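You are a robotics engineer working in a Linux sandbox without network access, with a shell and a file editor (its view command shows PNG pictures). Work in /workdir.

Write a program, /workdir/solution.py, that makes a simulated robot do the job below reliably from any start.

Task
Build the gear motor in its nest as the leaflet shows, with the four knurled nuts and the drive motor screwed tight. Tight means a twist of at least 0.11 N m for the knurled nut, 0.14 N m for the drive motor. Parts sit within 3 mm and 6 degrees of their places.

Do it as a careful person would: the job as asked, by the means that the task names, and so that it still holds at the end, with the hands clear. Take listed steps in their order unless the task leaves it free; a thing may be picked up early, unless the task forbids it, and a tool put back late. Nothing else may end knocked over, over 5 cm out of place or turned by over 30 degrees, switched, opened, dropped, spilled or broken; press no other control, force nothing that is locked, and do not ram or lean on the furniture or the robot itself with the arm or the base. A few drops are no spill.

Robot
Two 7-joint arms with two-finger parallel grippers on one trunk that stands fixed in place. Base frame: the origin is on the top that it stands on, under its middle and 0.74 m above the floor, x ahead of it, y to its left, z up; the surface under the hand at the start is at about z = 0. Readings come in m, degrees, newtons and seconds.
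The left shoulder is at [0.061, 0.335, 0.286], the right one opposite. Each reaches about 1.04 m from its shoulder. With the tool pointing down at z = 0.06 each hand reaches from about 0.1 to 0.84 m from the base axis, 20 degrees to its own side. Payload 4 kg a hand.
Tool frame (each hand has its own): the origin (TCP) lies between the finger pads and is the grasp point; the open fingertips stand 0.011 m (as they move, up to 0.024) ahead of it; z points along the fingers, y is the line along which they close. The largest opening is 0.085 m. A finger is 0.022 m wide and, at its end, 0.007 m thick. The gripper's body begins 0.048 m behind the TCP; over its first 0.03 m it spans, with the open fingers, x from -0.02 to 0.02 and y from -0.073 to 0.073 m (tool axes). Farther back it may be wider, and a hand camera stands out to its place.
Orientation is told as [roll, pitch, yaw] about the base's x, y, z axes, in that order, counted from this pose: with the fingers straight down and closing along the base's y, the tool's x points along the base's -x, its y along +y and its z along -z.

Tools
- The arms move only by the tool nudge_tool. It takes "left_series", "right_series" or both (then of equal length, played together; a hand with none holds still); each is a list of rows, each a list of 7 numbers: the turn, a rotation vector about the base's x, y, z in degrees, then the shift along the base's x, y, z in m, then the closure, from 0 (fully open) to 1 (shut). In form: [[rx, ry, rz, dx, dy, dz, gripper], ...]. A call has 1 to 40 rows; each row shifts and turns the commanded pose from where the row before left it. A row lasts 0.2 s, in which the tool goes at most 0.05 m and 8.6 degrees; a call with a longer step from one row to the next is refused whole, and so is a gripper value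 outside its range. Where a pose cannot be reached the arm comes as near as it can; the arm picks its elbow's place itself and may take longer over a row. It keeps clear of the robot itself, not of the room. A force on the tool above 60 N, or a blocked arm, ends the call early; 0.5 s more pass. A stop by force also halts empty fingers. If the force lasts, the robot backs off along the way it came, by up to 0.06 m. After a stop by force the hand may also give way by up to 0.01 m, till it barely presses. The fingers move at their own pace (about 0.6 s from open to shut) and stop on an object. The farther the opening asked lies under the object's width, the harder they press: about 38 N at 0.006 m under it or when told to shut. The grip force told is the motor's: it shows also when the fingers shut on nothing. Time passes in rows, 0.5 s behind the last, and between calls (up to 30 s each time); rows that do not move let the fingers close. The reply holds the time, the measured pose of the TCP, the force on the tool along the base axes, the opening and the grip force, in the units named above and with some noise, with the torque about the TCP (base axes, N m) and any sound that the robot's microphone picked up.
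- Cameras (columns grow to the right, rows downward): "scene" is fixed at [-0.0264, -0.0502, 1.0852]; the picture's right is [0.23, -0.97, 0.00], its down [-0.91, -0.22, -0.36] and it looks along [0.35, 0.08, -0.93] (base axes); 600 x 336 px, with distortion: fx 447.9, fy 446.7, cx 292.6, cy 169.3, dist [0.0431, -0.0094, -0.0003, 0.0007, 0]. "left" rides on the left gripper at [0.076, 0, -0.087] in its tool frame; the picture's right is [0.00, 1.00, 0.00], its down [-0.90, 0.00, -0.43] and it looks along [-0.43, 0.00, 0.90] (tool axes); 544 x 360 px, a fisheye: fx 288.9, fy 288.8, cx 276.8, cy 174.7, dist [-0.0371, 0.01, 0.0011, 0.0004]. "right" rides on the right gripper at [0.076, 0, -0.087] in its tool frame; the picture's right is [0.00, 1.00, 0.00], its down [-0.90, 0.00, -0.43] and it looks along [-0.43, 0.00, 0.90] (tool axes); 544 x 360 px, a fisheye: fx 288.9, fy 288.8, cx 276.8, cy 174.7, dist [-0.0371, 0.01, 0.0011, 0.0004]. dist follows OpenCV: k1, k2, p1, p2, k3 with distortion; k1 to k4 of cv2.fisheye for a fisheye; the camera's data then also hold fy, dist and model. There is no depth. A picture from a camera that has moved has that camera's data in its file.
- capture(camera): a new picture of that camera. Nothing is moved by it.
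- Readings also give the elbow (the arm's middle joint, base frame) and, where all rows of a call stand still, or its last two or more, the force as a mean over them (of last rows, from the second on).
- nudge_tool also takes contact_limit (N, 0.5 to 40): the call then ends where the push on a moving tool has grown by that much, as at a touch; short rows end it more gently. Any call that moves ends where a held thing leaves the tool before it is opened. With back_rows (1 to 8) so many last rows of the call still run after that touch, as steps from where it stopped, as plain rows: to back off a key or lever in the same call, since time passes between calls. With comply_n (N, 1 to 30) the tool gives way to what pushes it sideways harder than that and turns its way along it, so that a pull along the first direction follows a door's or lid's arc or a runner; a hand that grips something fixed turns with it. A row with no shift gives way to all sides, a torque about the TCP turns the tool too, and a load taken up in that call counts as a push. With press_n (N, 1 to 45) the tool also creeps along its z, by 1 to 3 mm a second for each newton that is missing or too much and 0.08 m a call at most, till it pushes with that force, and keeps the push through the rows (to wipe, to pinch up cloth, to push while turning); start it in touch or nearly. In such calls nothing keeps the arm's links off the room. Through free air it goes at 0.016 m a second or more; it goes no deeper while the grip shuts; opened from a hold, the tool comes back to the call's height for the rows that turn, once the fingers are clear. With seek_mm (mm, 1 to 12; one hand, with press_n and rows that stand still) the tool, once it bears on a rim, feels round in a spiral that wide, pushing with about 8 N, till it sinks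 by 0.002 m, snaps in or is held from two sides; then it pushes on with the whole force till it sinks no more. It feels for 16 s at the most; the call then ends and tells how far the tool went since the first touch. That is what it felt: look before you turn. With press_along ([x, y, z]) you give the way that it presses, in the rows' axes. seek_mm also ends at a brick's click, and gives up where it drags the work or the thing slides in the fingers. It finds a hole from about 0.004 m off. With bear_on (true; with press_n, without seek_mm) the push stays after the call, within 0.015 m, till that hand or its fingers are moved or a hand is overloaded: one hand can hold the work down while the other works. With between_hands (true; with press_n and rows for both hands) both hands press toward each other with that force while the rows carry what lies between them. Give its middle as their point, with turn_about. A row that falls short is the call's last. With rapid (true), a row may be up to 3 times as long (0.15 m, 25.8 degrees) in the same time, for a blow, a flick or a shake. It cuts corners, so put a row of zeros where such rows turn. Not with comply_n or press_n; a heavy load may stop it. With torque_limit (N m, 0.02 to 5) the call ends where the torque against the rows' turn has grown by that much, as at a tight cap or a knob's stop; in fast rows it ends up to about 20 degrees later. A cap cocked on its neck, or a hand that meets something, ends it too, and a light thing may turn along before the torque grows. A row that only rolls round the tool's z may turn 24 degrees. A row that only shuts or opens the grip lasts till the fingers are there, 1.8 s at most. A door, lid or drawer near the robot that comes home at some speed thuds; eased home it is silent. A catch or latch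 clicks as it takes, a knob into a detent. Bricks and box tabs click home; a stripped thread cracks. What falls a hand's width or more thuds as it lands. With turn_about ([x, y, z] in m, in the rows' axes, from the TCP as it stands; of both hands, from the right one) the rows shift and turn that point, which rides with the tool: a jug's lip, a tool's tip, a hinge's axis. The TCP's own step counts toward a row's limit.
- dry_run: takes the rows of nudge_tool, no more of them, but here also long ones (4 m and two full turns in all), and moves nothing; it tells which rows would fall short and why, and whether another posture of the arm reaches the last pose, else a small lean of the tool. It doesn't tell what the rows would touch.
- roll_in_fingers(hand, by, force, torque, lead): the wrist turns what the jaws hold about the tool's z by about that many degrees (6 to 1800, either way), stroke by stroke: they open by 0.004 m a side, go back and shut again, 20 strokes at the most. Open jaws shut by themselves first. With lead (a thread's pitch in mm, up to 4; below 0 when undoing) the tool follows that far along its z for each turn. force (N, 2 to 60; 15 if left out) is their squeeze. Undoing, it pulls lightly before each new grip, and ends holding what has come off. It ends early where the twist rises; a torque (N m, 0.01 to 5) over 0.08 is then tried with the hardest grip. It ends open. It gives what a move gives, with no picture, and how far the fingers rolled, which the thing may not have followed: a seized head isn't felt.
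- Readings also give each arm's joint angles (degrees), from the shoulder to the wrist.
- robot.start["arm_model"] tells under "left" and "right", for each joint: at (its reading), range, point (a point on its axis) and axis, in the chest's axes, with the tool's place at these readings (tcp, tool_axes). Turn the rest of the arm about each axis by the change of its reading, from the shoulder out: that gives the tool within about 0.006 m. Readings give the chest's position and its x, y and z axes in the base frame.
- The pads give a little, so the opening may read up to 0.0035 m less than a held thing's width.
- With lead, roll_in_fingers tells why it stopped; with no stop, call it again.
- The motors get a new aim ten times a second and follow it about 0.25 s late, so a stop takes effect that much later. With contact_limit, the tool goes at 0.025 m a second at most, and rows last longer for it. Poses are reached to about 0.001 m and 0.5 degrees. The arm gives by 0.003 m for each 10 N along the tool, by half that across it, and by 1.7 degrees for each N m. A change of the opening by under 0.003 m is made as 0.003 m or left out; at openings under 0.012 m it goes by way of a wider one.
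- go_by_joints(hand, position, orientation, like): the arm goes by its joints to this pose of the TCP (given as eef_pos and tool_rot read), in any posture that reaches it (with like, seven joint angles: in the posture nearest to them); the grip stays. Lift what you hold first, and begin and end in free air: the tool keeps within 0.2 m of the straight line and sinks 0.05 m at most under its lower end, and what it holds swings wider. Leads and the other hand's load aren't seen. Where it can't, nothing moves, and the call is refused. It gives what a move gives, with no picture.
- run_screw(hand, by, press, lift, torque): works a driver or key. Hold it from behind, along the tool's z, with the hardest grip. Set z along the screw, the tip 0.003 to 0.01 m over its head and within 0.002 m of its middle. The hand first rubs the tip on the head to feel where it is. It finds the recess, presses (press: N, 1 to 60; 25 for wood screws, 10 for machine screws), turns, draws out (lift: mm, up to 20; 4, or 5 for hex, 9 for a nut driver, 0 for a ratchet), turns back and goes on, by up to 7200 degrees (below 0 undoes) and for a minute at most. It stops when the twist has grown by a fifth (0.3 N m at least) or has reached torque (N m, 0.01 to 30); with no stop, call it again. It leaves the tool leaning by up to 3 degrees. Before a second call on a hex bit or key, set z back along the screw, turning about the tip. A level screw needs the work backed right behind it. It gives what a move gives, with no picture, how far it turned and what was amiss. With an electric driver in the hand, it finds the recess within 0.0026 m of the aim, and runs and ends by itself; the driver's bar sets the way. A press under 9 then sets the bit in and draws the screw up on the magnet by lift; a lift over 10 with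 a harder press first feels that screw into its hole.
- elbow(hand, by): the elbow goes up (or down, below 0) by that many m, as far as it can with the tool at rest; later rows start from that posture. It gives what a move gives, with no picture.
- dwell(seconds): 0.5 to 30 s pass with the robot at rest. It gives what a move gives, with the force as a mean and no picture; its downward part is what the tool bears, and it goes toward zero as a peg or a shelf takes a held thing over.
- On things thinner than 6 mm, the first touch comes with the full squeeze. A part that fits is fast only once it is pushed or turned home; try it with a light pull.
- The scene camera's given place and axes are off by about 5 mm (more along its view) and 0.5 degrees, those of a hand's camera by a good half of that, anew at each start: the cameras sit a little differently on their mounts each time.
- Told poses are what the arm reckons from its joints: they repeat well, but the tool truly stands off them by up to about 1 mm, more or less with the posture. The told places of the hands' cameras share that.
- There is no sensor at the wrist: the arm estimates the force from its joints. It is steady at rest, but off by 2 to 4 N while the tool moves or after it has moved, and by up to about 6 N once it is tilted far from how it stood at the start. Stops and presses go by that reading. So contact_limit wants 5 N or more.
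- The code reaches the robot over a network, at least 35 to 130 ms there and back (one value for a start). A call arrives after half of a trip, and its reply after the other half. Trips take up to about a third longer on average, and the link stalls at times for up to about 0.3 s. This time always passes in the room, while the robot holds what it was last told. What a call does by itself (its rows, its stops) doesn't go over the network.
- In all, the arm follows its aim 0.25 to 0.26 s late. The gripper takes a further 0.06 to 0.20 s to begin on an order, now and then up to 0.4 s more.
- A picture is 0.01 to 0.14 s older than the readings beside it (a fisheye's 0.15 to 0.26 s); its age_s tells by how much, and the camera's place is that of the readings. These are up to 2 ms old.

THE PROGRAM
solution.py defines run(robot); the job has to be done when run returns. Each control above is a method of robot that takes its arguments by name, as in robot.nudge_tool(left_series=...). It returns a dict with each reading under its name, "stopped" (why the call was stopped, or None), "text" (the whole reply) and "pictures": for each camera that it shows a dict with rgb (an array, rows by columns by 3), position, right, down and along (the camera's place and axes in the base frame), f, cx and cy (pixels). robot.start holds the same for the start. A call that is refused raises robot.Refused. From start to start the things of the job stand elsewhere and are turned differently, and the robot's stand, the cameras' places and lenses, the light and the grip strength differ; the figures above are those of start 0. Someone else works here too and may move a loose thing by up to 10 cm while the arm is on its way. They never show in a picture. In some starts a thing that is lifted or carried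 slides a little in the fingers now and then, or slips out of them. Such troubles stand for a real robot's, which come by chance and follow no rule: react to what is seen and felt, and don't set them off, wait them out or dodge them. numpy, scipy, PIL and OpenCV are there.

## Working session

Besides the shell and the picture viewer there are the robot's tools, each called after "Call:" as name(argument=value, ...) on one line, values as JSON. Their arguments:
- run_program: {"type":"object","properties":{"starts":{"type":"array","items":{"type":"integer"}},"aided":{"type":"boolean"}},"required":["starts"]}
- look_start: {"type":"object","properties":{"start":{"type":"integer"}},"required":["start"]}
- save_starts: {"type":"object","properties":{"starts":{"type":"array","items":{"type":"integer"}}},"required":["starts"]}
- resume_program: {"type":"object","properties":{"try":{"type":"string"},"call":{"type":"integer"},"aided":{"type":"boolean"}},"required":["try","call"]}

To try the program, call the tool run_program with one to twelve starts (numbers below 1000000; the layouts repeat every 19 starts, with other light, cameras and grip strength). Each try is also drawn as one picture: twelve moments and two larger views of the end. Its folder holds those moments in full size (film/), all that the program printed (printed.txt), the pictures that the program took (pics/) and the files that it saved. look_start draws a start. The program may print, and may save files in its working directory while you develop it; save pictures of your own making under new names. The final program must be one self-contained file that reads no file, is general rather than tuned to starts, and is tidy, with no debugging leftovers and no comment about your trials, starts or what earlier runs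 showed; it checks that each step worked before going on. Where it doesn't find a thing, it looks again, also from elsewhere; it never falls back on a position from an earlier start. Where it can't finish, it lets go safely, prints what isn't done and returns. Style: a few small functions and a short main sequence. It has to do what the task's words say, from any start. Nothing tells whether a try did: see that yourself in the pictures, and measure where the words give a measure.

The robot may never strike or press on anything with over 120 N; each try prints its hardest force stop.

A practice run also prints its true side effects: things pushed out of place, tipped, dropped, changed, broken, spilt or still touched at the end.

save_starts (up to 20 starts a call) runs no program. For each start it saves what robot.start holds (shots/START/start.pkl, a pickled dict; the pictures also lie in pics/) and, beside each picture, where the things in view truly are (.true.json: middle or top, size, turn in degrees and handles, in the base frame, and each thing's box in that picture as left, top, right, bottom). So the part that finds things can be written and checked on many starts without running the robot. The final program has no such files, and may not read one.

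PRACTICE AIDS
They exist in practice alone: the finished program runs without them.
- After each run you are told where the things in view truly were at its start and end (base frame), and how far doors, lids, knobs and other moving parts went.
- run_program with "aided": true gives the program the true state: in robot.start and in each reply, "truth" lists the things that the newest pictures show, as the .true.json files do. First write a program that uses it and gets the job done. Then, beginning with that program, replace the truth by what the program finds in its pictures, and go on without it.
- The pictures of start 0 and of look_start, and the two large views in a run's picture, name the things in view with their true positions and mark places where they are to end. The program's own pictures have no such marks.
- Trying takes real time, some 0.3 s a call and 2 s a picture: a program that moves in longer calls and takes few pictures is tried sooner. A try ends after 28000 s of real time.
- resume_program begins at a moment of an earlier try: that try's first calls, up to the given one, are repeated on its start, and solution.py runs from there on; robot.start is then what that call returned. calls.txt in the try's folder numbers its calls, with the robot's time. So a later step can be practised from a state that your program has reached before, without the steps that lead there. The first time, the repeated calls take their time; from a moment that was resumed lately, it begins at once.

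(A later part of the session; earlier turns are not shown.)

Call:
run_program(starts=[3,5,7,8,13,14,17,18,1,4,6,10], aided=true)

```text
start 3: the program ran to its end; ended at 1338 s after 917 calls; force stops 0; side effects: none; picture: runs/025_start3/film.png
truly, at the start (base frame, m): output flange middle [0.117, 0.23, 0.036], turned 84.0 degrees; bronze bush middle [0.518, 0.223, 0.009], turned -24.0 degrees; output carrier middle [0.236, 0.115, 0.027], turned -115.0 degrees; black carrier middle [0.4, -0.015, 0.049], turned -92.0 degrees; brass planet gear middle [0.186, 0.191, 0.005], turned 132.0 degrees; brass planet gear middle [0.281, 0.25, 0.005], turned 156.0 degrees; brass planet gear middle [0.202, 0.443, 0.005], turned 34.0 degrees; white planet gear middle [0.148, 0.022, 0.005], turned -85.0 degrees; white planet gear middle [0.348, 0.089, 0.005], turned -169.0 degrees; white planet gear middle [0.31, -0.008, 0.005], turned 66.0 degrees; grey ring gear middle [0.455, 0.32, 0.012], turned -86.0 degrees; black ring gear middle [0.274, -0.249, 0.008], turned 96.0 degrees; motor plate middle [0.356, -0.172, 0.006], turned -161.0 degrees; knurled nut middle [0.493, -0.186, 0.007], turned 164.0 degrees; knurled nut middle [0.068, -0.086, 0.007], turned -18.0 degrees; knurled nut middle [0.186, 0.1, 0.007], turned -80.0 degrees
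truly, at the end (base frame, m): output flange middle [0.34, 0.2, 0.068], turned -90.0 degrees; black carrier middle [0.341, 0.2, 0.073], turned -88.0 degrees; white planet gear middle [0.347, 0.211, 0.081], turned 69.0 degrees; white planet gear middle [0.348, 0.189, 0.081], turned -108.0 degrees; white planet gear middle [0.328, 0.2, 0.081], turned 56.0 degrees; grey ring gear middle [0.342, 0.2, 0.06], turned 0.0 degrees; black ring gear middle [0.341, 0.2, 0.079], turned 90.0 degrees; motor plate middle [0.341, 0.2, 0.093], turned -90.0 degrees; knurled nut middle [0.493, -0.186, 0.007], turned 164.0 degrees; knurled nut middle [0.186, 0.1, 0.007], turned -80.0 degrees; knurled nut middle [0.167, -0.031, 0.007], turned 136.0 degrees; drive motor middle [0.4, -0.081, 0.056], turned 0.0 degrees
Stopped: DEV END. Not done: knurled nut, knurled nut, knurled nut, knurled nut, drive motor

start 5: the program ran to its end; ended at 1188 s after 797 calls; force stops 0; side effects: none; picture: runs/025_start5/film.png
truly, at the start (base frame, m): output flange middle [0.314, 0.298, 0.036], turned 86.0 degrees; bronze bush middle [0.326, 0.113, 0.009], turned 101.0 degrees; output carrier middle [0.209, -0.005, 0.027], turned 30.0 degrees; black carrier middle [0.4, -0.215, 0.049], turned -92.0 degrees; brass planet gear middle [0.433, 0.135, 0.005], turned 36.0 degrees; brass planet gear middle [0.345, 0.073, 0.005], turned 144.0 degrees; brass planet gear middle [0.193, 0.377, 0.005], turned -79.0 degrees; white planet gear middle [0.373, -0.071, 0.005], turned -3.0 degrees; white planet gear middle [0.213, -0.175, 0.005], turned 69.0 degrees; white planet gear middle [0.258, -0.079, 0.005], turned -136.0 degrees; grey ring gear middle [0.087, 0.154, 0.012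], turned 134.0 degrees; black ring gear middle [0.206, -0.265, 0.008], turned -35.0 degrees; motor plate middle [0.125, -0.012, 0.006], turned -173.0 degrees; knurled nut middle [0.454, -0.335, 0.007], turned 90.0 degrees; knurled nut middle [0.362, -0.311, 0.007], turned 106.0 degrees; knurled nut middle [0.326, -0.186, 0.007], turned -140.0 degrees
truly, at the end (base frame, m): output flange middle [0.34, 0.0, 0.068], turned 90.0 degrees; black carrier middle [0.341, 0.0, 0.073], turned -95.0 degrees; white planet gear middle [0.328, 0.001, 0.081], turned 1.0 degrees; white planet gear middle [0.346, -0.011, 0.081], turned 153.0 degrees; grey ring gear middle [0.341, 0.0, 0.06], turned 90.0 degrees; black ring gear middle [0.341, 0.001, 0.079], turned 180.0 degrees; motor plate middle [0.34, 0.0, 0.093], turned 90.0 degrees; knurled nut middle [0.454, -0.335, 0.007], turned 90.0 degrees; knurled nut middle [0.362, -0.311, 0.007], turned 106.0 degrees; knurled nut middle [0.326, -0.186, 0.007], turned -140.0 degrees; knurled nut middle [0.051, -0.204, 0.007], turned -89.0 degrees; drive motor middle [0.4, -0.281, 0.056], turned 0.0 degrees
Stopped: DEV END. Not done: knurled nut, knurled nut, knurled nut, knurled nut, drive motor

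start 7: the program ran to its end; ended at 819 s after 517 calls; force stops 0; side effects: none; picture: runs/025_start7/film.png
truly, at the start (base frame, m): output flange middle [0.301, 0.429, 0.036], turned -61.0 degrees; bronze bush middle [0.254, 0.241, 0.009], turned -171.0 degrees; output carrier middle [0.23, 0.078, 0.027], turned -12.0 degrees; black carrier middle [0.4, -0.115, 0.049], turned -92.0 degrees; brass planet gear middle [0.31, 0.173, 0.005], turned 73.0 degrees; brass planet gear middle [0.203, 0.232, 0.005], turned -81.0 degrees; brass planet gear middle [0.398, 0.193, 0.005], turned 47.0 degrees; white planet gear middle [0.056, -0.224, 0.005], turned -78.0 degrees; white planet gear middle [0.245, -0.426, 0.005], turned -102.0 degrees; white planet gear middle [0.47, -0.047, 0.005], turned -160.0 degrees; grey ring gear middle [0.25, 0.303, 0.012], turned -78.0 degrees; black ring gear middle [0.303, -0.061, 0.008], turned -28.0 degrees; motor plate middle [0.147, 0.066, 0.006], turned -83.0 degrees; knurled nut middle [0.49, -0.279, 0.007], turned -43.0 degrees; knurled nut middle [0.271, -0.196, 0.007], turned -159.0 degrees; knurled nut middle [0.258, -0.249, 0.007], turned -37.0 degrees
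truly, at the end (base frame, m): output flange middle [0.34, 0.101, 0.068], turned 0.0 degrees; bronze bush middle [0.34, 0.103, 0.053], turned 173.0 degrees; output carrier middle [0.23, 0.078, 0.027], turned -12.0 degrees; black carrier middle [0.4, -0.115, 0.049], turned -92.0 degrees; brass planet gear middle [0.31, 0.173, 0.005], turned 73.0 degrees; brass planet gear middle [0.203, 0.232, 0.005], turned -81.0 degrees; brass planet gear middle [0.398, 0.193, 0.005], turned 47.0 degrees; white planet gear middle [0.056, -0.224, 0.005], turned -78.0 degrees; white planet gear middle [0.245, -0.426, 0.005], turned -102.0 degrees; white planet gear middle [0.47, -0.047, 0.005], turned -160.0 degrees; grey ring gear middle [0.25, 0.303, 0.012], turned -78.0 degrees; black ring gear middle [0.303, -0.061, 0.008], turned -28.0 degrees; motor plate middle [0.147, 0.066, 0.006], turned -83.0 degrees; knurled nut middle [0.49, -0.279, 0.007], turned -43.0 degrees; knurled nut middle [0.271, -0.196, 0.007], turned -159.0 degrees; knurled nut middle [0.258, -0.249, 0.007], turned -37.0 degrees
Stopped: the bronze bush could not be put in. Not done: bronze bush, output carrier, brass planet gear, brass planet gear, brass planet gear, grey

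start 8: the program ran to its end; ended at 1207 s after 846 calls; force stops 0; side effects: none; picture: runs/025_start8/film.png
truly, at the start (base frame, m): output flange middle [0.183, -0.248, 0.036], turned 105.0 degrees; bronze bush middle [0.409, -0.252, 0.009], turned 178.0 degrees; output carrier middle [0.768, -0.018, 0.027], turned -175.0 degrees; black carrier middle [0.665, 0.05, 0.049], turned -2.0 degrees; brass planet gear middle [0.356, -0.014, 0.005], turned 47.0 degrees; brass planet gear middle [0.299, 0.008, 0.005], turned -112.0 degrees; brass planet gear middle [0.345, -0.08, 0.005], turned 24.0 degrees; white planet gear middle [0.751, -0.082, 0.005], turned -106.0 degrees; white planet gear middle [0.546, 0.104, 0.005], turned -70.0 degrees; white planet gear middle [0.885, -0.124, 0.005], turned 146.0 degrees; grey ring gear middle [0.393, -0.137, 0.012], turned 9.0 degrees; black ring gear middle [0.509, -0.096, 0.008], turned 177.0 degrees; motor plate middle [0.671, -0.097, 0.006], turned -8.0 degrees; knurled nut middle [0.867, -0.217, 0.007], turned 39.0 degrees; knurled nut middle [0.651, 0.11, 0.007], turned -49.0 degrees; knurled nut middle [0.652, -0.199, 0.007], turned 83.0 degrees
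truly, at the end (base frame, m): output flange middle [0.45, -0.01, 0.068], turned 90.0 degrees; black carrier middle [0.45, -0.009, 0.073], turned -120.0 degrees; white planet gear middle [0.439, -0.002, 0.081], turned -67.0 degrees; white planet gear middle [0.45, -0.022, 0.081], turned 36.0 degrees; white planet gear middle [0.462, -0.003, 0.081], turned 141.0 degrees; grey ring gear middle [0.451, -0.009, 0.06], turned 90.0 degrees; black ring gear middle [0.451, -0.01, 0.079], turned -90.0 degrees; motor plate middle [0.45, -0.009, 0.093], turned 0.0 degrees; knurled nut middle [0.867, -0.217, 0.007], turned 39.0 degrees; knurled nut middle [0.651, 0.11, 0.007], turned -49.0 degrees; knurled nut middle [0.652, -0.199, 0.007], turned 83.0 degrees; knurled nut middle [0.527, 0.01, 0.007], turned -178.0 degrees; drive motor middle [0.731, 0.05, 0.056], turned 90.0 degrees; gear motor leaflet middle [0.477, 0.262, 0.133], turned -6.0 degrees
Stopped: DEV END. Not done: knurled nut, knurled nut, knurled nut, knurled nut, drive motor

start 13: the program ran to its end; ended at 1283 s after 851 calls; force stops 0; side effects: none; picture: runs/025_start13/film.png
truly, at the start (base frame, m): output flange middle [0.111, 0.194, 0.036], turned 65.0 degrees; bronze bush middle [0.472, 0.157, 0.009], turned 97.0 degrees; output carrier middle [0.489, -0.173, 0.026], turned 65.0 degrees; black carrier middle [0.4, -0.215, 0.049], turned -92.0 degrees; brass planet gear middle [0.272, 0.429, 0.005], turned 53.0 degrees; brass planet gear middle [0.175, 0.109, 0.005], turned -15.0 degrees; brass planet gear middle [0.405, -0.038, 0.005], turned -86.0 degrees; white planet gear middle [0.329, -0.099, 0.005], turned 136.0 degrees; white planet gear middle [0.275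, 0.043, 0.005], turned 60.0 degrees; white planet gear middle [0.186, -0.214, 0.005], turned 51.0 degrees; grey ring gear middle [0.295, 0.283, 0.012], turned 134.0 degrees; black ring gear middle [0.472, -0.082, 0.008], turned -63.0 degrees; motor plate middle [0.476, -0.242, 0.006], turned 166.0 degrees; knurled nut middle [0.37, -0.469, 0.007], turned 114.0 degrees; knurled nut middle [0.163, -0.382, 0.007], turned 77.0 degrees; knurled nut middle [0.308, -0.159, 0.007], turned -158.0 degrees
truly, at the end (base frame, m): output flange middle [0.341, 0.001, 0.068], turned 90.0 degrees; black carrier middle [0.341, 0.002, 0.073], turned -92.0 degrees; white planet gear middle [0.348, 0.012, 0.081], turned 48.0 degrees; white planet gear middle [0.328, 0.002, 0.081], turned 160.0 degrees; white planet gear middle [0.347, -0.01, 0.081], turned -10.0 degrees; grey ring gear middle [0.341, 0.001, 0.06], turned 180.0 degrees; black ring gear middle [0.341, 0.002, 0.079], turned 0.0 degrees; motor plate middle [0.341, 0.001, 0.093], turned -90.0 degrees; knurled nut middle [0.37, -0.469, 0.007], turned 114.0 degrees; knurled nut middle [0.163, -0.382, 0.007], turned 77.0 degrees; knurled nut middle [0.308, -0.159, 0.007], turned -158.0 degrees; knurled nut middle [0.358, -0.402, 0.007], turned 159.0 degrees; drive motor middle [0.4, -0.281, 0.056], turned 0.0 degrees
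Stopped: DEV END. Not done: knurled nut, knurled nut, knurled nut, knurled nut, drive motor

start 14: the program ran to its end; ended at 1240 s after 812 calls; force stops 0; side effects: none; picture: runs/025_start14/film.png
truly, at the start (base frame, m): output flange middle [0.404, 0.23, 0.036], turned -129.0 degrees; bronze bush middle [0.298, 0.012, 0.009], turned 73.0 degrees; output carrier middle [0.192, 0.004, 0.027], turned 142.0 degrees; black carrier middle [0.4, -0.115, 0.049], turned -92.0 degrees; brass planet gear middle [0.208, 0.423, 0.005], turned -146.0 degrees; brass planet gear middle [0.216, 0.162, 0.005], turned 8.0 degrees; brass planet gear middle [0.386, 0.433, 0.005], turned 31.0 degrees; white planet gear middle [0.261, 0.14, 0.005], turned 101.0 degrees; white planet gear middle [0.35, -0.185, 0.005], turned -158.0 degrees; white planet gear middle [0.309, -0.078, 0.005], turned 51.0 degrees; grey ring gear middle [0.492, 0.131, 0.012], turned -21.0 degrees; black ring gear middle [0.497, -0.307, 0.008], turned -67.0 degrees; motor plate middle [0.205, -0.21, 0.006], turned -170.0 degrees; knurled nut middle [0.418, -0.369, 0.007], turned 57.0 degrees; knurled nut middle [0.249, -0.086, 0.007], turned 96.0 degrees; knurled nut middle [0.477, -0.224, 0.007], turned 83.0 degrees
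truly, at the end (base frame, m): output flange middle [0.34, 0.1, 0.068], turned -90.0 degrees; black carrier middle [0.34, 0.1, 0.073], turned -90.0 degrees; white planet gear middle [0.346, 0.111, 0.081], turned -67.0 degrees; white planet gear middle [0.346, 0.089, 0.081], turned 114.0 degrees; grey ring gear middle [0.34, 0.1, 0.06], turned 90.0 degrees; black ring gear middle [0.341, 0.099, 0.079], turned 0.0 degrees; motor plate middle [0.34, 0.099, 0.093], turned 180.0 degrees; knurled nut middle [0.418, -0.369, 0.007], turned 57.0 degrees; knurled nut middle [0.249, -0.086, 0.007], turned 96.0 degrees; knurled nut middle [0.477, -0.224, 0.007], turned 83.0 degrees; knurled nut middle [0.095, -0.217, 0.007], turned -99.0 degrees; drive motor middle [0.4, -0.181, 0.056], turned 0.0 degrees
Stopped: DEV END. Not done: knurled nut, knurled nut, knurled nut, knurled nut, drive motor

start 17: the program ran to its end; ended at 1228 s after 821 calls; force stops 0; side effects: none; picture: runs/025_start17/film.png
truly, at the start (base frame, m): output flange middle [0.26, 0.097, 0.036], turned 0.0 degrees; bronze bush middle [0.131, 0.415, 0.009], turned 107.0 degrees; output carrier middle [0.073, -0.141, 0.027], turned -118.0 degrees; black carrier middle [0.4, -0.115, 0.049], turned -92.0 degrees; brass planet gear middle [0.127, 0.195, 0.005], turned 180.0 degrees; brass planet gear middle [0.248, 0.409, 0.005], turned -48.0 degrees; brass planet gear middle [0.205, 0.226, 0.005], turned -116.0 degrees; white planet gear middle [0.24, 0.189, 0.005], turned -157.0 degrees; white planet gear middle [0.45, -0.087, 0.005], turned -175.0 degrees; white planet gear middle [0.164, -0.3, 0.005], turned -27.0 degrees; grey ring gear middle [0.343, 0.393, 0.012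], turned 132.0 degrees; black ring gear middle [0.461, 0.116, 0.008], turned 179.0 degrees; motor plate middle [0.127, 0.058, 0.006], turned 136.0 degrees; knurled nut middle [0.513, -0.133, 0.007], turned 43.0 degrees; knurled nut middle [0.312, -0.215, 0.007], turned -145.0 degrees; knurled nut middle [0.128, -0.18, 0.007], turned -102.0 degrees
truly, at the end (base frame, m): output flange middle [0.34, 0.1, 0.068], turned 180.0 degrees; black carrier middle [0.34, 0.101, 0.073], turned -88.0 degrees; white planet gear middle [0.345, 0.112, 0.081], turned 112.0 degrees; white planet gear middle [0.327, 0.1, 0.081], turned -76.0 degrees; white planet gear middle [0.346, 0.09, 0.081], turned -122.0 degrees; grey ring gear middle [0.34, 0.1, 0.06], turned -180.0 degrees; black ring gear middle [0.341, 0.1, 0.079], turned 89.0 degrees; motor plate middle [0.34, 0.101, 0.093], turned 90.0 degrees; knurled nut middle [0.513, -0.133, 0.007], turned 43.0 degrees; knurled nut middle [0.312, -0.215, 0.007], turned -145.0 degrees; knurled nut middle [0.128, -0.18, 0.007], turned -102.0 degrees; knurled nut middle [0.365, -0.251, 0.007], turned 10.0 degrees; drive motor middle [0.4, -0.181, 0.056], turned 0.0 degrees
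Stopped: DEV END. Not done: knurled nut, knurled nut, knurled nut, knurled nut, drive motor

start 18: the program ran to its end; ended at 1358 s after 903 calls; force stops 0; side effects: none; picture: runs/025_start18/film.png
truly, at the start (base frame, m): output flange middle [0.122, 0.095, 0.036], turned 172.0 degrees; bronze bush middle [0.201, 0.315, 0.009], turned -103.0 degrees; output carrier middle [0.274, -0.053, 0.027], turned -125.0 degrees; black carrier middle [0.4, -0.115, 0.049], turned -92.0 degrees; brass planet gear middle [0.274, 0.473, 0.005], turned 105.0 degrees; brass planet gear middle [0.3, 0.276, 0.005], turned 52.0 degrees; brass planet gear middle [0.128, 0.195, 0.005], turned 18.0 degrees; white planet gear middle [0.473, 0.114, 0.005], turned -37.0 degrees; white planet gear middle [0.239, 0.205, 0.005], turned -156.0 degrees; white planet gear middle [0.447, -0.031, 0.005], turned -135.0 degrees; grey ring gear middle [0.44, 0.438, 0.012], turned 91.0 degrees; black ring gear middle [0.143, -0.011, 0.008], turned 165.0 degrees; motor plate middle [0.216, 0.119, 0.006], turned -12.0 degrees; knurled nut middle [0.579, -0.057, 0.007], turned 161.0 degrees; knurled nut middle [0.358, -0.235, 0.007], turned 99.0 degrees; knurled nut middle [0.289, -0.242, 0.007], turned -13.0 degrees
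truly, at the end (base frame, m): output flange middle [0.34, 0.099, 0.068], turned 90.0 degrees; output carrier middle [0.34, 0.099, 0.043], turned 31.0 degrees; black carrier middle [0.34, 0.099, 0.073], turned -89.0 degrees; brass planet gear middle [0.346, 0.111, 0.065], turned 125.0 degrees; brass planet gear middle [0.347, 0.088, 0.065], turned 0.0 degrees; white planet gear middle [0.327, 0.099, 0.081], turned 20.0 degrees; white planet gear middle [0.346, 0.088, 0.081], turned 109.0 degrees; white planet gear middle [0.346, 0.11, 0.081], turned -136.0 degrees; grey ring gear middle [0.34, 0.099, 0.06], turned 0.0 degrees; black ring gear middle [0.34, 0.099, 0.079], turned -90.0 degrees; motor plate middle [0.34, 0.1, 0.093], turned -90.0 degrees; knurled nut middle [0.579, -0.057, 0.007], turned 161.0 degrees; knurled nut middle [0.358, -0.235, 0.007], turned 99.0 degrees; knurled nut middle [0.289, -0.242, 0.007], turned -13.0 degrees; knurled nut middle [0.268, -0.407, 0.007], turned 56.0 degrees; drive motor middle [0.4, -0.181, 0.056], turned 0.0 degrees
Stopped: DEV END. Not done: knurled nut, knurled nut, knurled nut, knurled nut, drive motor

start 1: the program ran to its end; ended at 1264 s after 888 calls; force stops 0; side effects: none; picture: runs/025_start1/film.png
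truly, at the start (base frame, m): output flange middle [0.127, 0.228, 0.036], turned 48.0 degrees; bronze bush middle [0.436, 0.238, 0.009], turned 100.0 degrees; output carrier middle [0.268, -0.117, 0.027], turned -65.0 degrees; black carrier middle [0.4, -0.015, 0.049], turned -92.0 degrees; brass planet gear middle [0.176, 0.297, 0.005], turned -60.0 degrees; brass planet gear middle [0.106, 0.428, 0.005], turned -172.0 degrees; brass planet gear middle [0.219, 0.152, 0.005], turned 30.0 degrees; white planet gear middle [0.274, 0.15, 0.005], turned 45.0 degrees; white planet gear middle [0.4, -0.156, 0.005], turned 89.0 degrees; white planet gear middle [0.313, 0.004, 0.005], turned -141.0 degrees; grey ring gear middle [0.396, 0.316, 0.012], turned 25.0 degrees; black ring gear middle [0.51, -0.055, 0.008], turned -123.0 degrees; motor plate middle [0.028, -0.15, 0.006], turned 8.0 degrees; knurled nut middle [0.255, 0.227, 0.007], turned 68.0 degrees; knurled nut middle [0.451, 0.168, 0.007], turned -119.0 degrees; knurled nut middle [0.331, -0.074, 0.007], turned -63.0 degrees
truly, at the end (base frame, m): output flange middle [0.34, 0.2, 0.068], turned 90.0 degrees; black carrier middle [0.339, 0.2, 0.073], turned -85.0 degrees; white planet gear middle [0.344, 0.212, 0.081], turned -56.0 degrees; grey ring gear middle [0.34, 0.2, 0.06], turned 0.0 degrees; black ring gear middle [0.34, 0.2, 0.079], turned -90.0 degrees; motor plate middle [0.339, 0.2, 0.093], turned 0.0 degrees; knurled nut middle [0.255, 0.227, 0.007], turned 68.0 degrees; knurled nut middle [0.451, 0.168, 0.007], turned -119.0 degrees; knurled nut middle [0.331, -0.074, 0.007], turned -63.0 degrees; knurled nut middle [0.24, 0.009, 0.007], turned 130.0 degrees; drive motor middle [0.4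, -0.081, 0.056], turned 0.0 degrees
Stopped: DEV END. Not done: knurled nut, knurled nut, knurled nut, knurled nut, drive motor

start 4: the program ran to its end; ended at 875 s after 512 calls; force stops 1, the hardest at 90 N; side effects: none; picture: runs/025_start4/film.png
truly, at the start (base frame, m): output flange middle [0.359, 0.307, 0.036], turned -69.0 degrees; bronze bush middle [0.209, 0.176, 0.009], turned -21.0 degrees; output carrier middle [0.243, -0.257, 0.027], turned 23.0 degrees; black carrier middle [0.4, -0.215, 0.049], turned -92.0 degrees; brass planet gear middle [0.256, 0.018, 0.005], turned -43.0 degrees; brass planet gear middle [0.068, 0.25, 0.005], turned -158.0 degrees; brass planet gear middle [0.215, 0.405, 0.005], turned 118.0 degrees; white planet gear middle [0.228, -0.32, 0.005], turned 137.0 degrees; white planet gear middle [0.447, -0.262, 0.005], turned 66.0 degrees; white planet gear middle [0.352, -0.149, 0.005], turned -154.0 degrees; grey ring gear middle [0.357, 0.156, 0.012], turned -15.0 degrees; black ring gear middle [0.285, -0.102, 0.008], turned -79.0 degrees; motor plate middle [0.435, 0.002, 0.006], turned -107.0 degrees; knurled nut middle [0.131, -0.286, 0.007], turned -66.0 degrees; knurled nut middle [0.308, -0.289, 0.007], turned 72.0 degrees; knurled nut middle [0.54, -0.171, 0.007], turned 22.0 degrees
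truly, at the end (base frame, m): output flange middle [0.341, 0.001, 0.068], turned -180.0 degrees; bronze bush middle [0.341, -0.001, 0.052], turned 70.0 degrees; output carrier middle [0.243, -0.257, 0.027], turned 23.0 degrees; black carrier middle [0.4, -0.215, 0.049], turned -92.0 degrees; brass planet gear middle [0.256, 0.018, 0.005], turned -43.0 degrees; brass planet gear middle [0.068, 0.25, 0.005], turned -158.0 degrees; brass planet gear middle [0.215, 0.405, 0.005], turned 118.0 degrees; white planet gear middle [0.228, -0.32, 0.005], turned 137.0 degrees; white planet gear middle [0.447, -0.262, 0.005], turned 66.0 degrees; white planet gear middle [0.352, -0.149, 0.005], turned -154.0 degrees; grey ring gear middle [0.357, 0.156, 0.012], turned -15.0 degrees; black ring gear middle [0.285, -0.102, 0.008], turned -79.0 degrees; motor plate middle [0.435, 0.002, 0.006], turned -107.0 degrees; knurled nut middle [0.131, -0.286, 0.007], turned -66.0 degrees; knurled nut middle [0.308, -0.289, 0.007], turned 72.0 degrees; knurled nut middle [0.54, -0.171, 0.007], turned 22.0 degrees
Stopped: the bronze bush could not be put in. Not done: bronze bush, output carrier, brass planet gear, brass planet gear, brass planet gear, grey

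start 6: the program ran to its end; ended at 1197 s after 798 calls; force stops 0; side effects: none; picture: runs/025_start6/film.png
truly, at the start (base frame, m): output flange middle [0.156, 0.299, 0.036], turned 94.0 degrees; bronze bush middle [0.201, 0.412, 0.009], turned 66.0 degrees; output carrier middle [0.164, -0.08, 0.027], turned 60.0 degrees; black carrier middle [0.35, -0.165, 0.049], turned -92.0 degrees; brass planet gear middle [0.406, 0.224, 0.005], turned -38.0 degrees; brass planet gear middle [0.381, 0.098, 0.005], turned 49.0 degrees; brass planet gear middle [0.012, 0.075, 0.005], turned 5.0 degrees; white planet gear middle [0.233, -0.339, 0.005], turned -39.0 degrees; white planet gear middle [0.399, 0.161, 0.005], turned 33.0 degrees; white planet gear middle [0.435, -0.285, 0.005], turned -39.0 degrees; grey ring gear middle [0.248, 0.151, 0.012], turned -84.0 degrees; black ring gear middle [0.166, -0.436, 0.008], turned 32.0 degrees; motor plate middle [0.129, 0.058, 0.006], turned 78.0 degrees; knurled nut middle [0.442, -0.183, 0.007], turned 22.0 degrees; knurled nut middle [0.426, -0.112, 0.007], turned -110.0 degrees; knurled nut middle [0.245, -0.229, 0.007], turned 128.0 degrees
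truly, at the end (base frame, m): output flange middle [0.291, 0.05, 0.068], turned 90.0 degrees; black carrier middle [0.291, 0.05, 0.073], turned -91.0 degrees; white planet gear middle [0.297, 0.038, 0.081], turned 37.0 degrees; white planet gear middle [0.278, 0.05, 0.081], turned 8.0 degrees; grey ring gear middle [0.291, 0.05, 0.06], turned -90.0 degrees; black ring gear middle [0.291, 0.049, 0.079], turned 90.0 degrees; motor plate middle [0.291, 0.05, 0.093], turned 180.0 degrees; knurled nut middle [0.442, -0.183, 0.007], turned 22.0 degrees; knurled nut middle [0.426, -0.112, 0.007], turned -110.0 degrees; knurled nut middle [0.245, -0.229, 0.007], turned 128.0 degrees; knurled nut middle [0.213, 0.003, 0.007], turned -180.0 degrees; drive motor middle [0.35, -0.231, 0.056], turned 0.0 degrees
Stopped: DEV END. Not done: knurled nut, knurled nut, knurled nut, knurled nut, drive motor

start 10: the program ran to its end; ended at 1547 s after 1030 calls; force stops 0; side effects: none; picture: runs/025_start10/film.png
truly, at the start (base frame, m): output flange middle [0.351, 0.262, 0.036], turned 103.0 degrees; bronze bush middle [0.16, 0.074, 0.009], turned 158.0 degrees; output carrier middle [0.38, -0.045, 0.035], turned -79.0 degrees; black carrier middle [0.4, -0.215, 0.049], turned -92.0 degrees; brass planet gear middle [0.084, 0.213, 0.005], turned 80.0 degrees; brass planet gear middle [0.567, 0.232, 0.005], turned -106.0 degrees; brass planet gear middle [0.233, 0.307, 0.005], turned -118.0 degrees; white planet gear middle [0.267, -0.202, 0.005], turned -10.0 degrees; white planet gear middle [0.368, -0.465, 0.005], turned -22.0 degrees; white planet gear middle [0.301, -0.151, 0.005], turned -37.0 degrees; grey ring gear middle [0.343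, 0.169, 0.012], turned 9.0 degrees; black ring gear middle [0.268, -0.405, 0.008], turned -98.0 degrees; motor plate middle [0.215, -0.126, 0.006], turned -143.0 degrees; knurled nut middle [0.356, -0.251, 0.007], turned 119.0 degrees; knurled nut middle [0.251, -0.241, 0.007], turned 151.0 degrees; knurled nut middle [0.196, -0.34, 0.007], turned 45.0 degrees
truly, at the end (base frame, m): output flange middle [0.34, -0.001, 0.068], turned 0.0 degrees; black carrier middle [0.34, -0.001, 0.073], turned -88.0 degrees; white planet gear middle [0.327, -0.001, 0.081], turned 19.0 degrees; white planet gear middle [0.347, -0.012, 0.081], turned -11.0 degrees; grey ring gear middle [0.34, -0.001, 0.06], turned -89.0 degrees; black ring gear middle [0.34, 0.0, 0.079], turned 0.0 degrees; motor plate middle [0.34, 0.0, 0.093], turned 180.0 degrees; knurled nut middle [0.356, -0.251, 0.007], turned 119.0 degrees; knurled nut middle [0.251, -0.241, 0.007], turned 151.0 degrees; knurled nut middle [0.196, -0.34, 0.007], turned 45.0 degrees; knurled nut middle [0.314, -0.213, 0.007], turned 180.0 degrees; drive motor middle [0.4, -0.281, 0.056], turned 0.0 degrees
Stopped: DEV END. Not done: knurled nut, knurled nut, knurled nut, knurled nut, drive motor
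```

```bash
cd /workdir; for s in 7 4; do awk '/== bronze/{n++} n>=1' runs/025_start$s/log.txt | cut -c1-260 | head -24; echo; done
```

```text
  280 == bronze bush real 305
  289   plan [254. 240.  18.] y-0.0 right tw34 t-0 direct room 4.0 m96 
  297    fit sight v41 q1.00 d [0.1  0.04 0.  ] y-0.0 z18.0
  300    fit sight v42 q0.95 d [ 0.11 -0.22 -0.3 ] y-0.0 z17.7
  308   picked w22.1 f 22.7 [ -0.2    0.   -19.16] y-0.0
  311    held v43 q0.74 [-0.02 -0.04 -0.92]
  311    TRUE held [ 0.55  0.9  -9.64] top -0.6 tilt 0
  326    lower insert left 1.80 [0.5 0.1 3.1] [0.  0.6]
  340    touch 13.24
  352    STOP ['add', 'leave', 'take_again', 'grasp', 'call'] stopped in row 1 (right hand): the held thing left the tool; the commanded pose is now the measured one
  352    TROUBLE ['leave', 'take_again', 'grasp'] it is not in the fingers
bronze bush: it is not in the fingers; trying again
  440 survey 18
  440   plan [400. 194.  18.] y-0.0 right tw3 t-0 direct room 10.0 m97 
  457    fit sight v62 q0.29 d [0.62 0.25 0.  ] y-0.0 z18.0
  460    fit sight v63 q0.22 d [ 1.23 -1.52 -0.89] y-0.0 z17.1
  460    TROUBLE ['search', 'sight'] what lies there does not look like it
  460   plan [312. 174.  18.] y-0.0 right tw12 t-0 direct room 10.0 m134 
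  463    fit sight v64 q0.38 d [0.78 0.39 0.  ] y-0.0 z18.0
  466    fit sight v65 q0.30 d [ 0.01 -0.04 -0.54] y-0.0 z17.5
  466    TROUBLE ['search', 'sight'] what lies there does not look like it
  466    strays []
  466    TROUBLE ['search'] it was not found
bronze bush: it was not found; trying again

  300 == bronze bush real 306
  305   plan [208. 176.  18.] y-0.0 right tw-74 t-0 direct room 6.0 m76 
  315    fit sight v42 q1.00 d [0.27 0.67 0.  ] y-0.0 z18.0
  318    fit sight v43 q0.94 d [-0.19  0.   -0.67] y-0.0 z17.3
  325   picked w22.0 f 22.4 [  0.22   0.   -19.34] y-0.0
  330    held v44 q0.71 [-0.02 -0.02 -0.78]
  330    TRUE held [-1.17 -0.15 -9.56] top -0.6 tilt 0
  340    lower insert left 5.10 [-0.5  1.2  0.8] [-0.1 -0.1]
  344    STOP ['add', 'insert', 'call'] stopped in row 3 (right hand): it sank and bears again, or is held from two sides; the commanded pose is now the measured one
  359    touch 10.83
  369    TROUBLE ['leave', 'take_again', 'grasp'] it is not in the fingers
bronze bush: it is not in the fingers; trying again
  468 survey 19
  468   plan [218. 404.  18.] y-0.0 right tw30 t15 RESTAGE room 10.0 m45 
  486    fit sight v64 q0.40 d [-0.1  -0.99  0.  ] y-0.0 z18.0
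  489    fit sight v65 q0.28 d [-0.12  0.14 -0.89] y-0.0 z17.1
  489    TROUBLE ['search', 'sight'] what lies there does not look like it
  489   plan [ 618. -568.   18.] y-0.0 right tw-69 t35 RESTAGE room -33.252412339928426 m19 
  502    TROUBLE ['search', 'sight'] it is not where it was seen
  502    strays []
  502    TROUBLE ['search'] it was not found
bronze bush: it was not found; trying again
  594 survey 18
  594   plan [218. 404.  18.] y-0.0 right tw30 t15 RESTAGE room 10.0 m45 
```

```bash
cd /workdir && for s in 3 5 8 13 14 17 18 1 6 10; do echo "-- $s"; awk '/== bronze/{n=1} /== output carrier/{n=0} n' runs/025_start$s/log.txt | grep -E "lower insert|press|touch" | cut -c1-110; done; grep -HE "TROUBLE|BLOCKED|FAILED|STOP|SHORT|SOUND" runs/025_start{3,5,8,13,14,17,18,1,6,10}/log.txt | cut -c6-190
```

```text
-- 3
  494    lower insert left 3.40 [2.4 2.2 3.1] [ 1.3 -0.3]
  512    press 14 1.5 [ 3.41 -0.37 45.85] y-179.0 [ 1.5 -0.6  8.9] ['the left tool went since the first touch:
  526    press 20 None [-0.29 -0.37 48.35] y179.7 [-2.9  1.4 19.7] []
  528    press 32 None [-0.09 -0.37 45.55] y179.7 [-6.3  1.3 31. ] []
  529    touch -0.16
-- 5
  336    lower insert left 4.70 [ 1.7 -1.5  1.9] [-0.5 -0.1]
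  353    press 14 1.5 [-0.7   0.03 45.02] y-89.8 [2.3 0.3 6.1] ['the right tool went since the first touch: [-
  372    press 20 None [ 0.5   0.93 51.92] y-90.2 [-4.4 -4.1 20. ] []
  375    press 32 None [ 0.9   0.63 49.62] y-90.2 [-5.3 -6.1 31.2] []
  377    press 45 None [ 1.2   0.43 45.32] y-90.1 [-7.1 -9.6 45.6] []
  378    touch -0.39
-- 8
  376    lower insert left 3.70 [ 0.5 -1.5  5.5] [0.8 0.1]
  393    press 14 1.5 [-0.41 -0.69 40.26] y90.4 t0.7 [ 4.1 -1.1  7.5] ['the right tool went since the first to
  408    press 20 None [ 0.9   0.   51.56] y90.0 [-7.1 -4.4 20.9] []
  410    press 32 None [ 1.09 -0.4  45.36] y89.9 [-6.7 -7.3 32.2] []
  412    touch -0.36
-- 13
  344    lower insert left 5.50 [1.3 0.  0.4] [0.5 0.5]
  361    press 14 1.5 [ 0.53  1.64 45.94] y-90.3 [1.5 2.2 7.5] ['the right tool went since the first touch: [0
  374    press 20 None [ 1.55 -1.25 49.74] y-90.1 t-0.6 [-3.2 -6.1 19.6] []
  377    press 32 None [ 1.04 -0.96 45.54] y-90.0 [-4.6 -8.3 33.7] []
  378    touch -0.18
-- 14
  316    lower insert left 0.40 [-0.5 -1.7  1.1] [-0.6  0.1]
  330    touch 0.04
-- 17
  361    lower insert left 4.60 [ 0.6 -1.2 -0.3] [-0.1 -0.2]
  390    press 20 None [ 0.12 -1.03 52.54] y179.7 [-2.6  1.6 19.6] []
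  392    press 32 None [ 0.32 -0.93 45.64] y179.7 [-5.3  0.8 29.7] []
  393    touch -0.07
-- 18
  485    lower insert left 5.20 [-1.1 -0.8  2.5] [ 0.1 -0.1]
  502    press 14 1.5 [ 0.99  0.21 44.66] y-176.4 [-1.3 -2.1  8.2] ['the left tool went since the first touch:
  516    press 20 None [-0.11 -0.39 52.36] y179.7 [-4.6  0.5 22. ] []
  518    press 32 None [-0.21 -0.59 51.96] y179.7 [-6.1  1.9 31.2] []
  521    press 45 None [-0.21 -0.49 45.36] y179.6 [-9.2  4.  45.4] []
  522    touch -0.36
-- 1
  356    lower insert left 3.70 [-1.2 -0.9  3.9] [ 0.1 -0.1]
  373    press 14 1.5 [-1.86  1.4  45.35] y178.2 t0.7 [ 0.2 -4.3  5.3] ['the left tool went since the first to
  388    press 20 None [-0.06  0.19 51.65] y179.7 [-2.4  1.4 20.9] []
  390    press 32 None [ 0.64 -0.41 45.25] y179.7 [-4.4  2.7 32.6] []
  392    touch -0.46
-- 6
  397    lower insert left 3.90 [-1.5  0.6 10.1] [0.4 0.8]
  413    press 14 1.5 [ 0.68  0.01 46.34] y-90.0 [-0.5  1.8  7.1] ['the right tool went since the first touch:
  430    press 20 None [-0.02  0.41 51.54] y-90.1 [-3.8 -2.5 19.4] []
  432    press 32 None [-0.02  0.61 45.14] y-90.2 [-4.8 -7.6 32.7] []
  434    touch -0.57
-- 10
  358    lower insert left 5.10 [ 0.9  0.4 -0.6] [0.2 0.4]
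  375    press 14 1.5 [-0.63  3.76 45.62] y88.9 [4.2 2.  6.6] ['the left tool went since the first touch: [-0.
  392    press 20 None [-0.43 -1.74 45.42] y89.9 [-2.7  3.4 18.8] []
  394    touch -0.30
025_start3/log.txt:  358    TROUBLE ['pick', 'sight'] what lies there does not look like it
025_start3/log.txt:  854    STOP ['add', 'insert', 'go', 'call'] stopped in row 6 (left hand): the held thing left the tool; the commanded pose is now the measured one
025_start3/log.txt:  854    TROUBLE ['insert', 'go'] the left hand did not get where it was sent
025_start13/log.txt:  408    TROUBLE ['pick', 'sight'] it is not where it was seen
025_start13/log.txt:  514    TROUBLE ['search', 'sight'] what lies there does not look like it
025_start13/log.txt:  528    TROUBLE ['search', 'sight'] it is not where it was seen
025_start13/log.txt:  528    TROUBLE ['search', 'examine'] no hand reaches it
025_start13/log.txt:  528    TROUBLE ['search', 'examine'] no hand reaches it
025_start14/log.txt:  950    TROUBLE ['pick', 'sight'] what lies there does not look like it
025_start17/log.txt:  372    STOP ['add', 'insert', 'call'] stopped in row 3 (left hand): it sank and bears again, or is held from two sides; the commanded pose is now the measured one
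025_start18/log.txt:  302    TROUBLE ['pick', 'sight'] what lies there does not look like it
025_start18/log.txt:  804    STOP ['add', 'insert', 'go', 'call'] stopped in row 9 (left hand): the held thing left the tool; the commanded pose is now the measured one
025_start18/log.txt:  804    SOUND heard: thud
025_start18/log.txt:  804    TROUBLE ['insert', 'go'] the left hand did not get where it was sent
025_start1/log.txt:  720    TROUBLE ['pick', 'sight'] what lies there does not look like it
025_start6/log.txt:  249    SHORT ['set_down', 'go_to_rest', 'go', 'call'] ['left hand out of reach, approached as far as the arm can: row 4 (row 4: joint 6 at its end (1 is at the shou
025_start6/log.txt:  249    TROUBLE ['set_down', 'go_to_rest', 'go'] the left hand did not get where it was sent
025_start10/log.txt:  477    STOP ['add', 'insert', 'go', 'call'] stopped in row 8 (left hand): the held thing left the tool; the commanded pose is now the measured one
025_start10/log.txt:  477    SOUND heard: thud
025_start10/log.txt:  477    TROUBLE ['insert', 'go'] the left hand did not get where it was sent
025_start10/log.txt:  606    STOP ['add', 'insert', 'go', 'call'] stopped in row 12 (right hand): the held thing left the tool; the commanded pose is now the measured one
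025_start10/log.txt:  606    SOUND heard: thud
025_start10/log.txt:  606    TROUBLE ['insert', 'go'] the right hand did not get where it was sent
025_start10/log.txt:  870    SHORT ['set_down', 'go_to_rest', 'go', 'call'] ['right hand out of reach, approached as far as the arm can: row 8 (row 8: joint 6 at its end (1 is at the sh
025_start10/log.txt:  870    TROUBLE ['set_down', 'go_to_rest', 'go'] the right hand did not get where it was sent
025_start10/log.txt: 1262    TROUBLE ['pick', 'sight'] what lies there does not look like it
```

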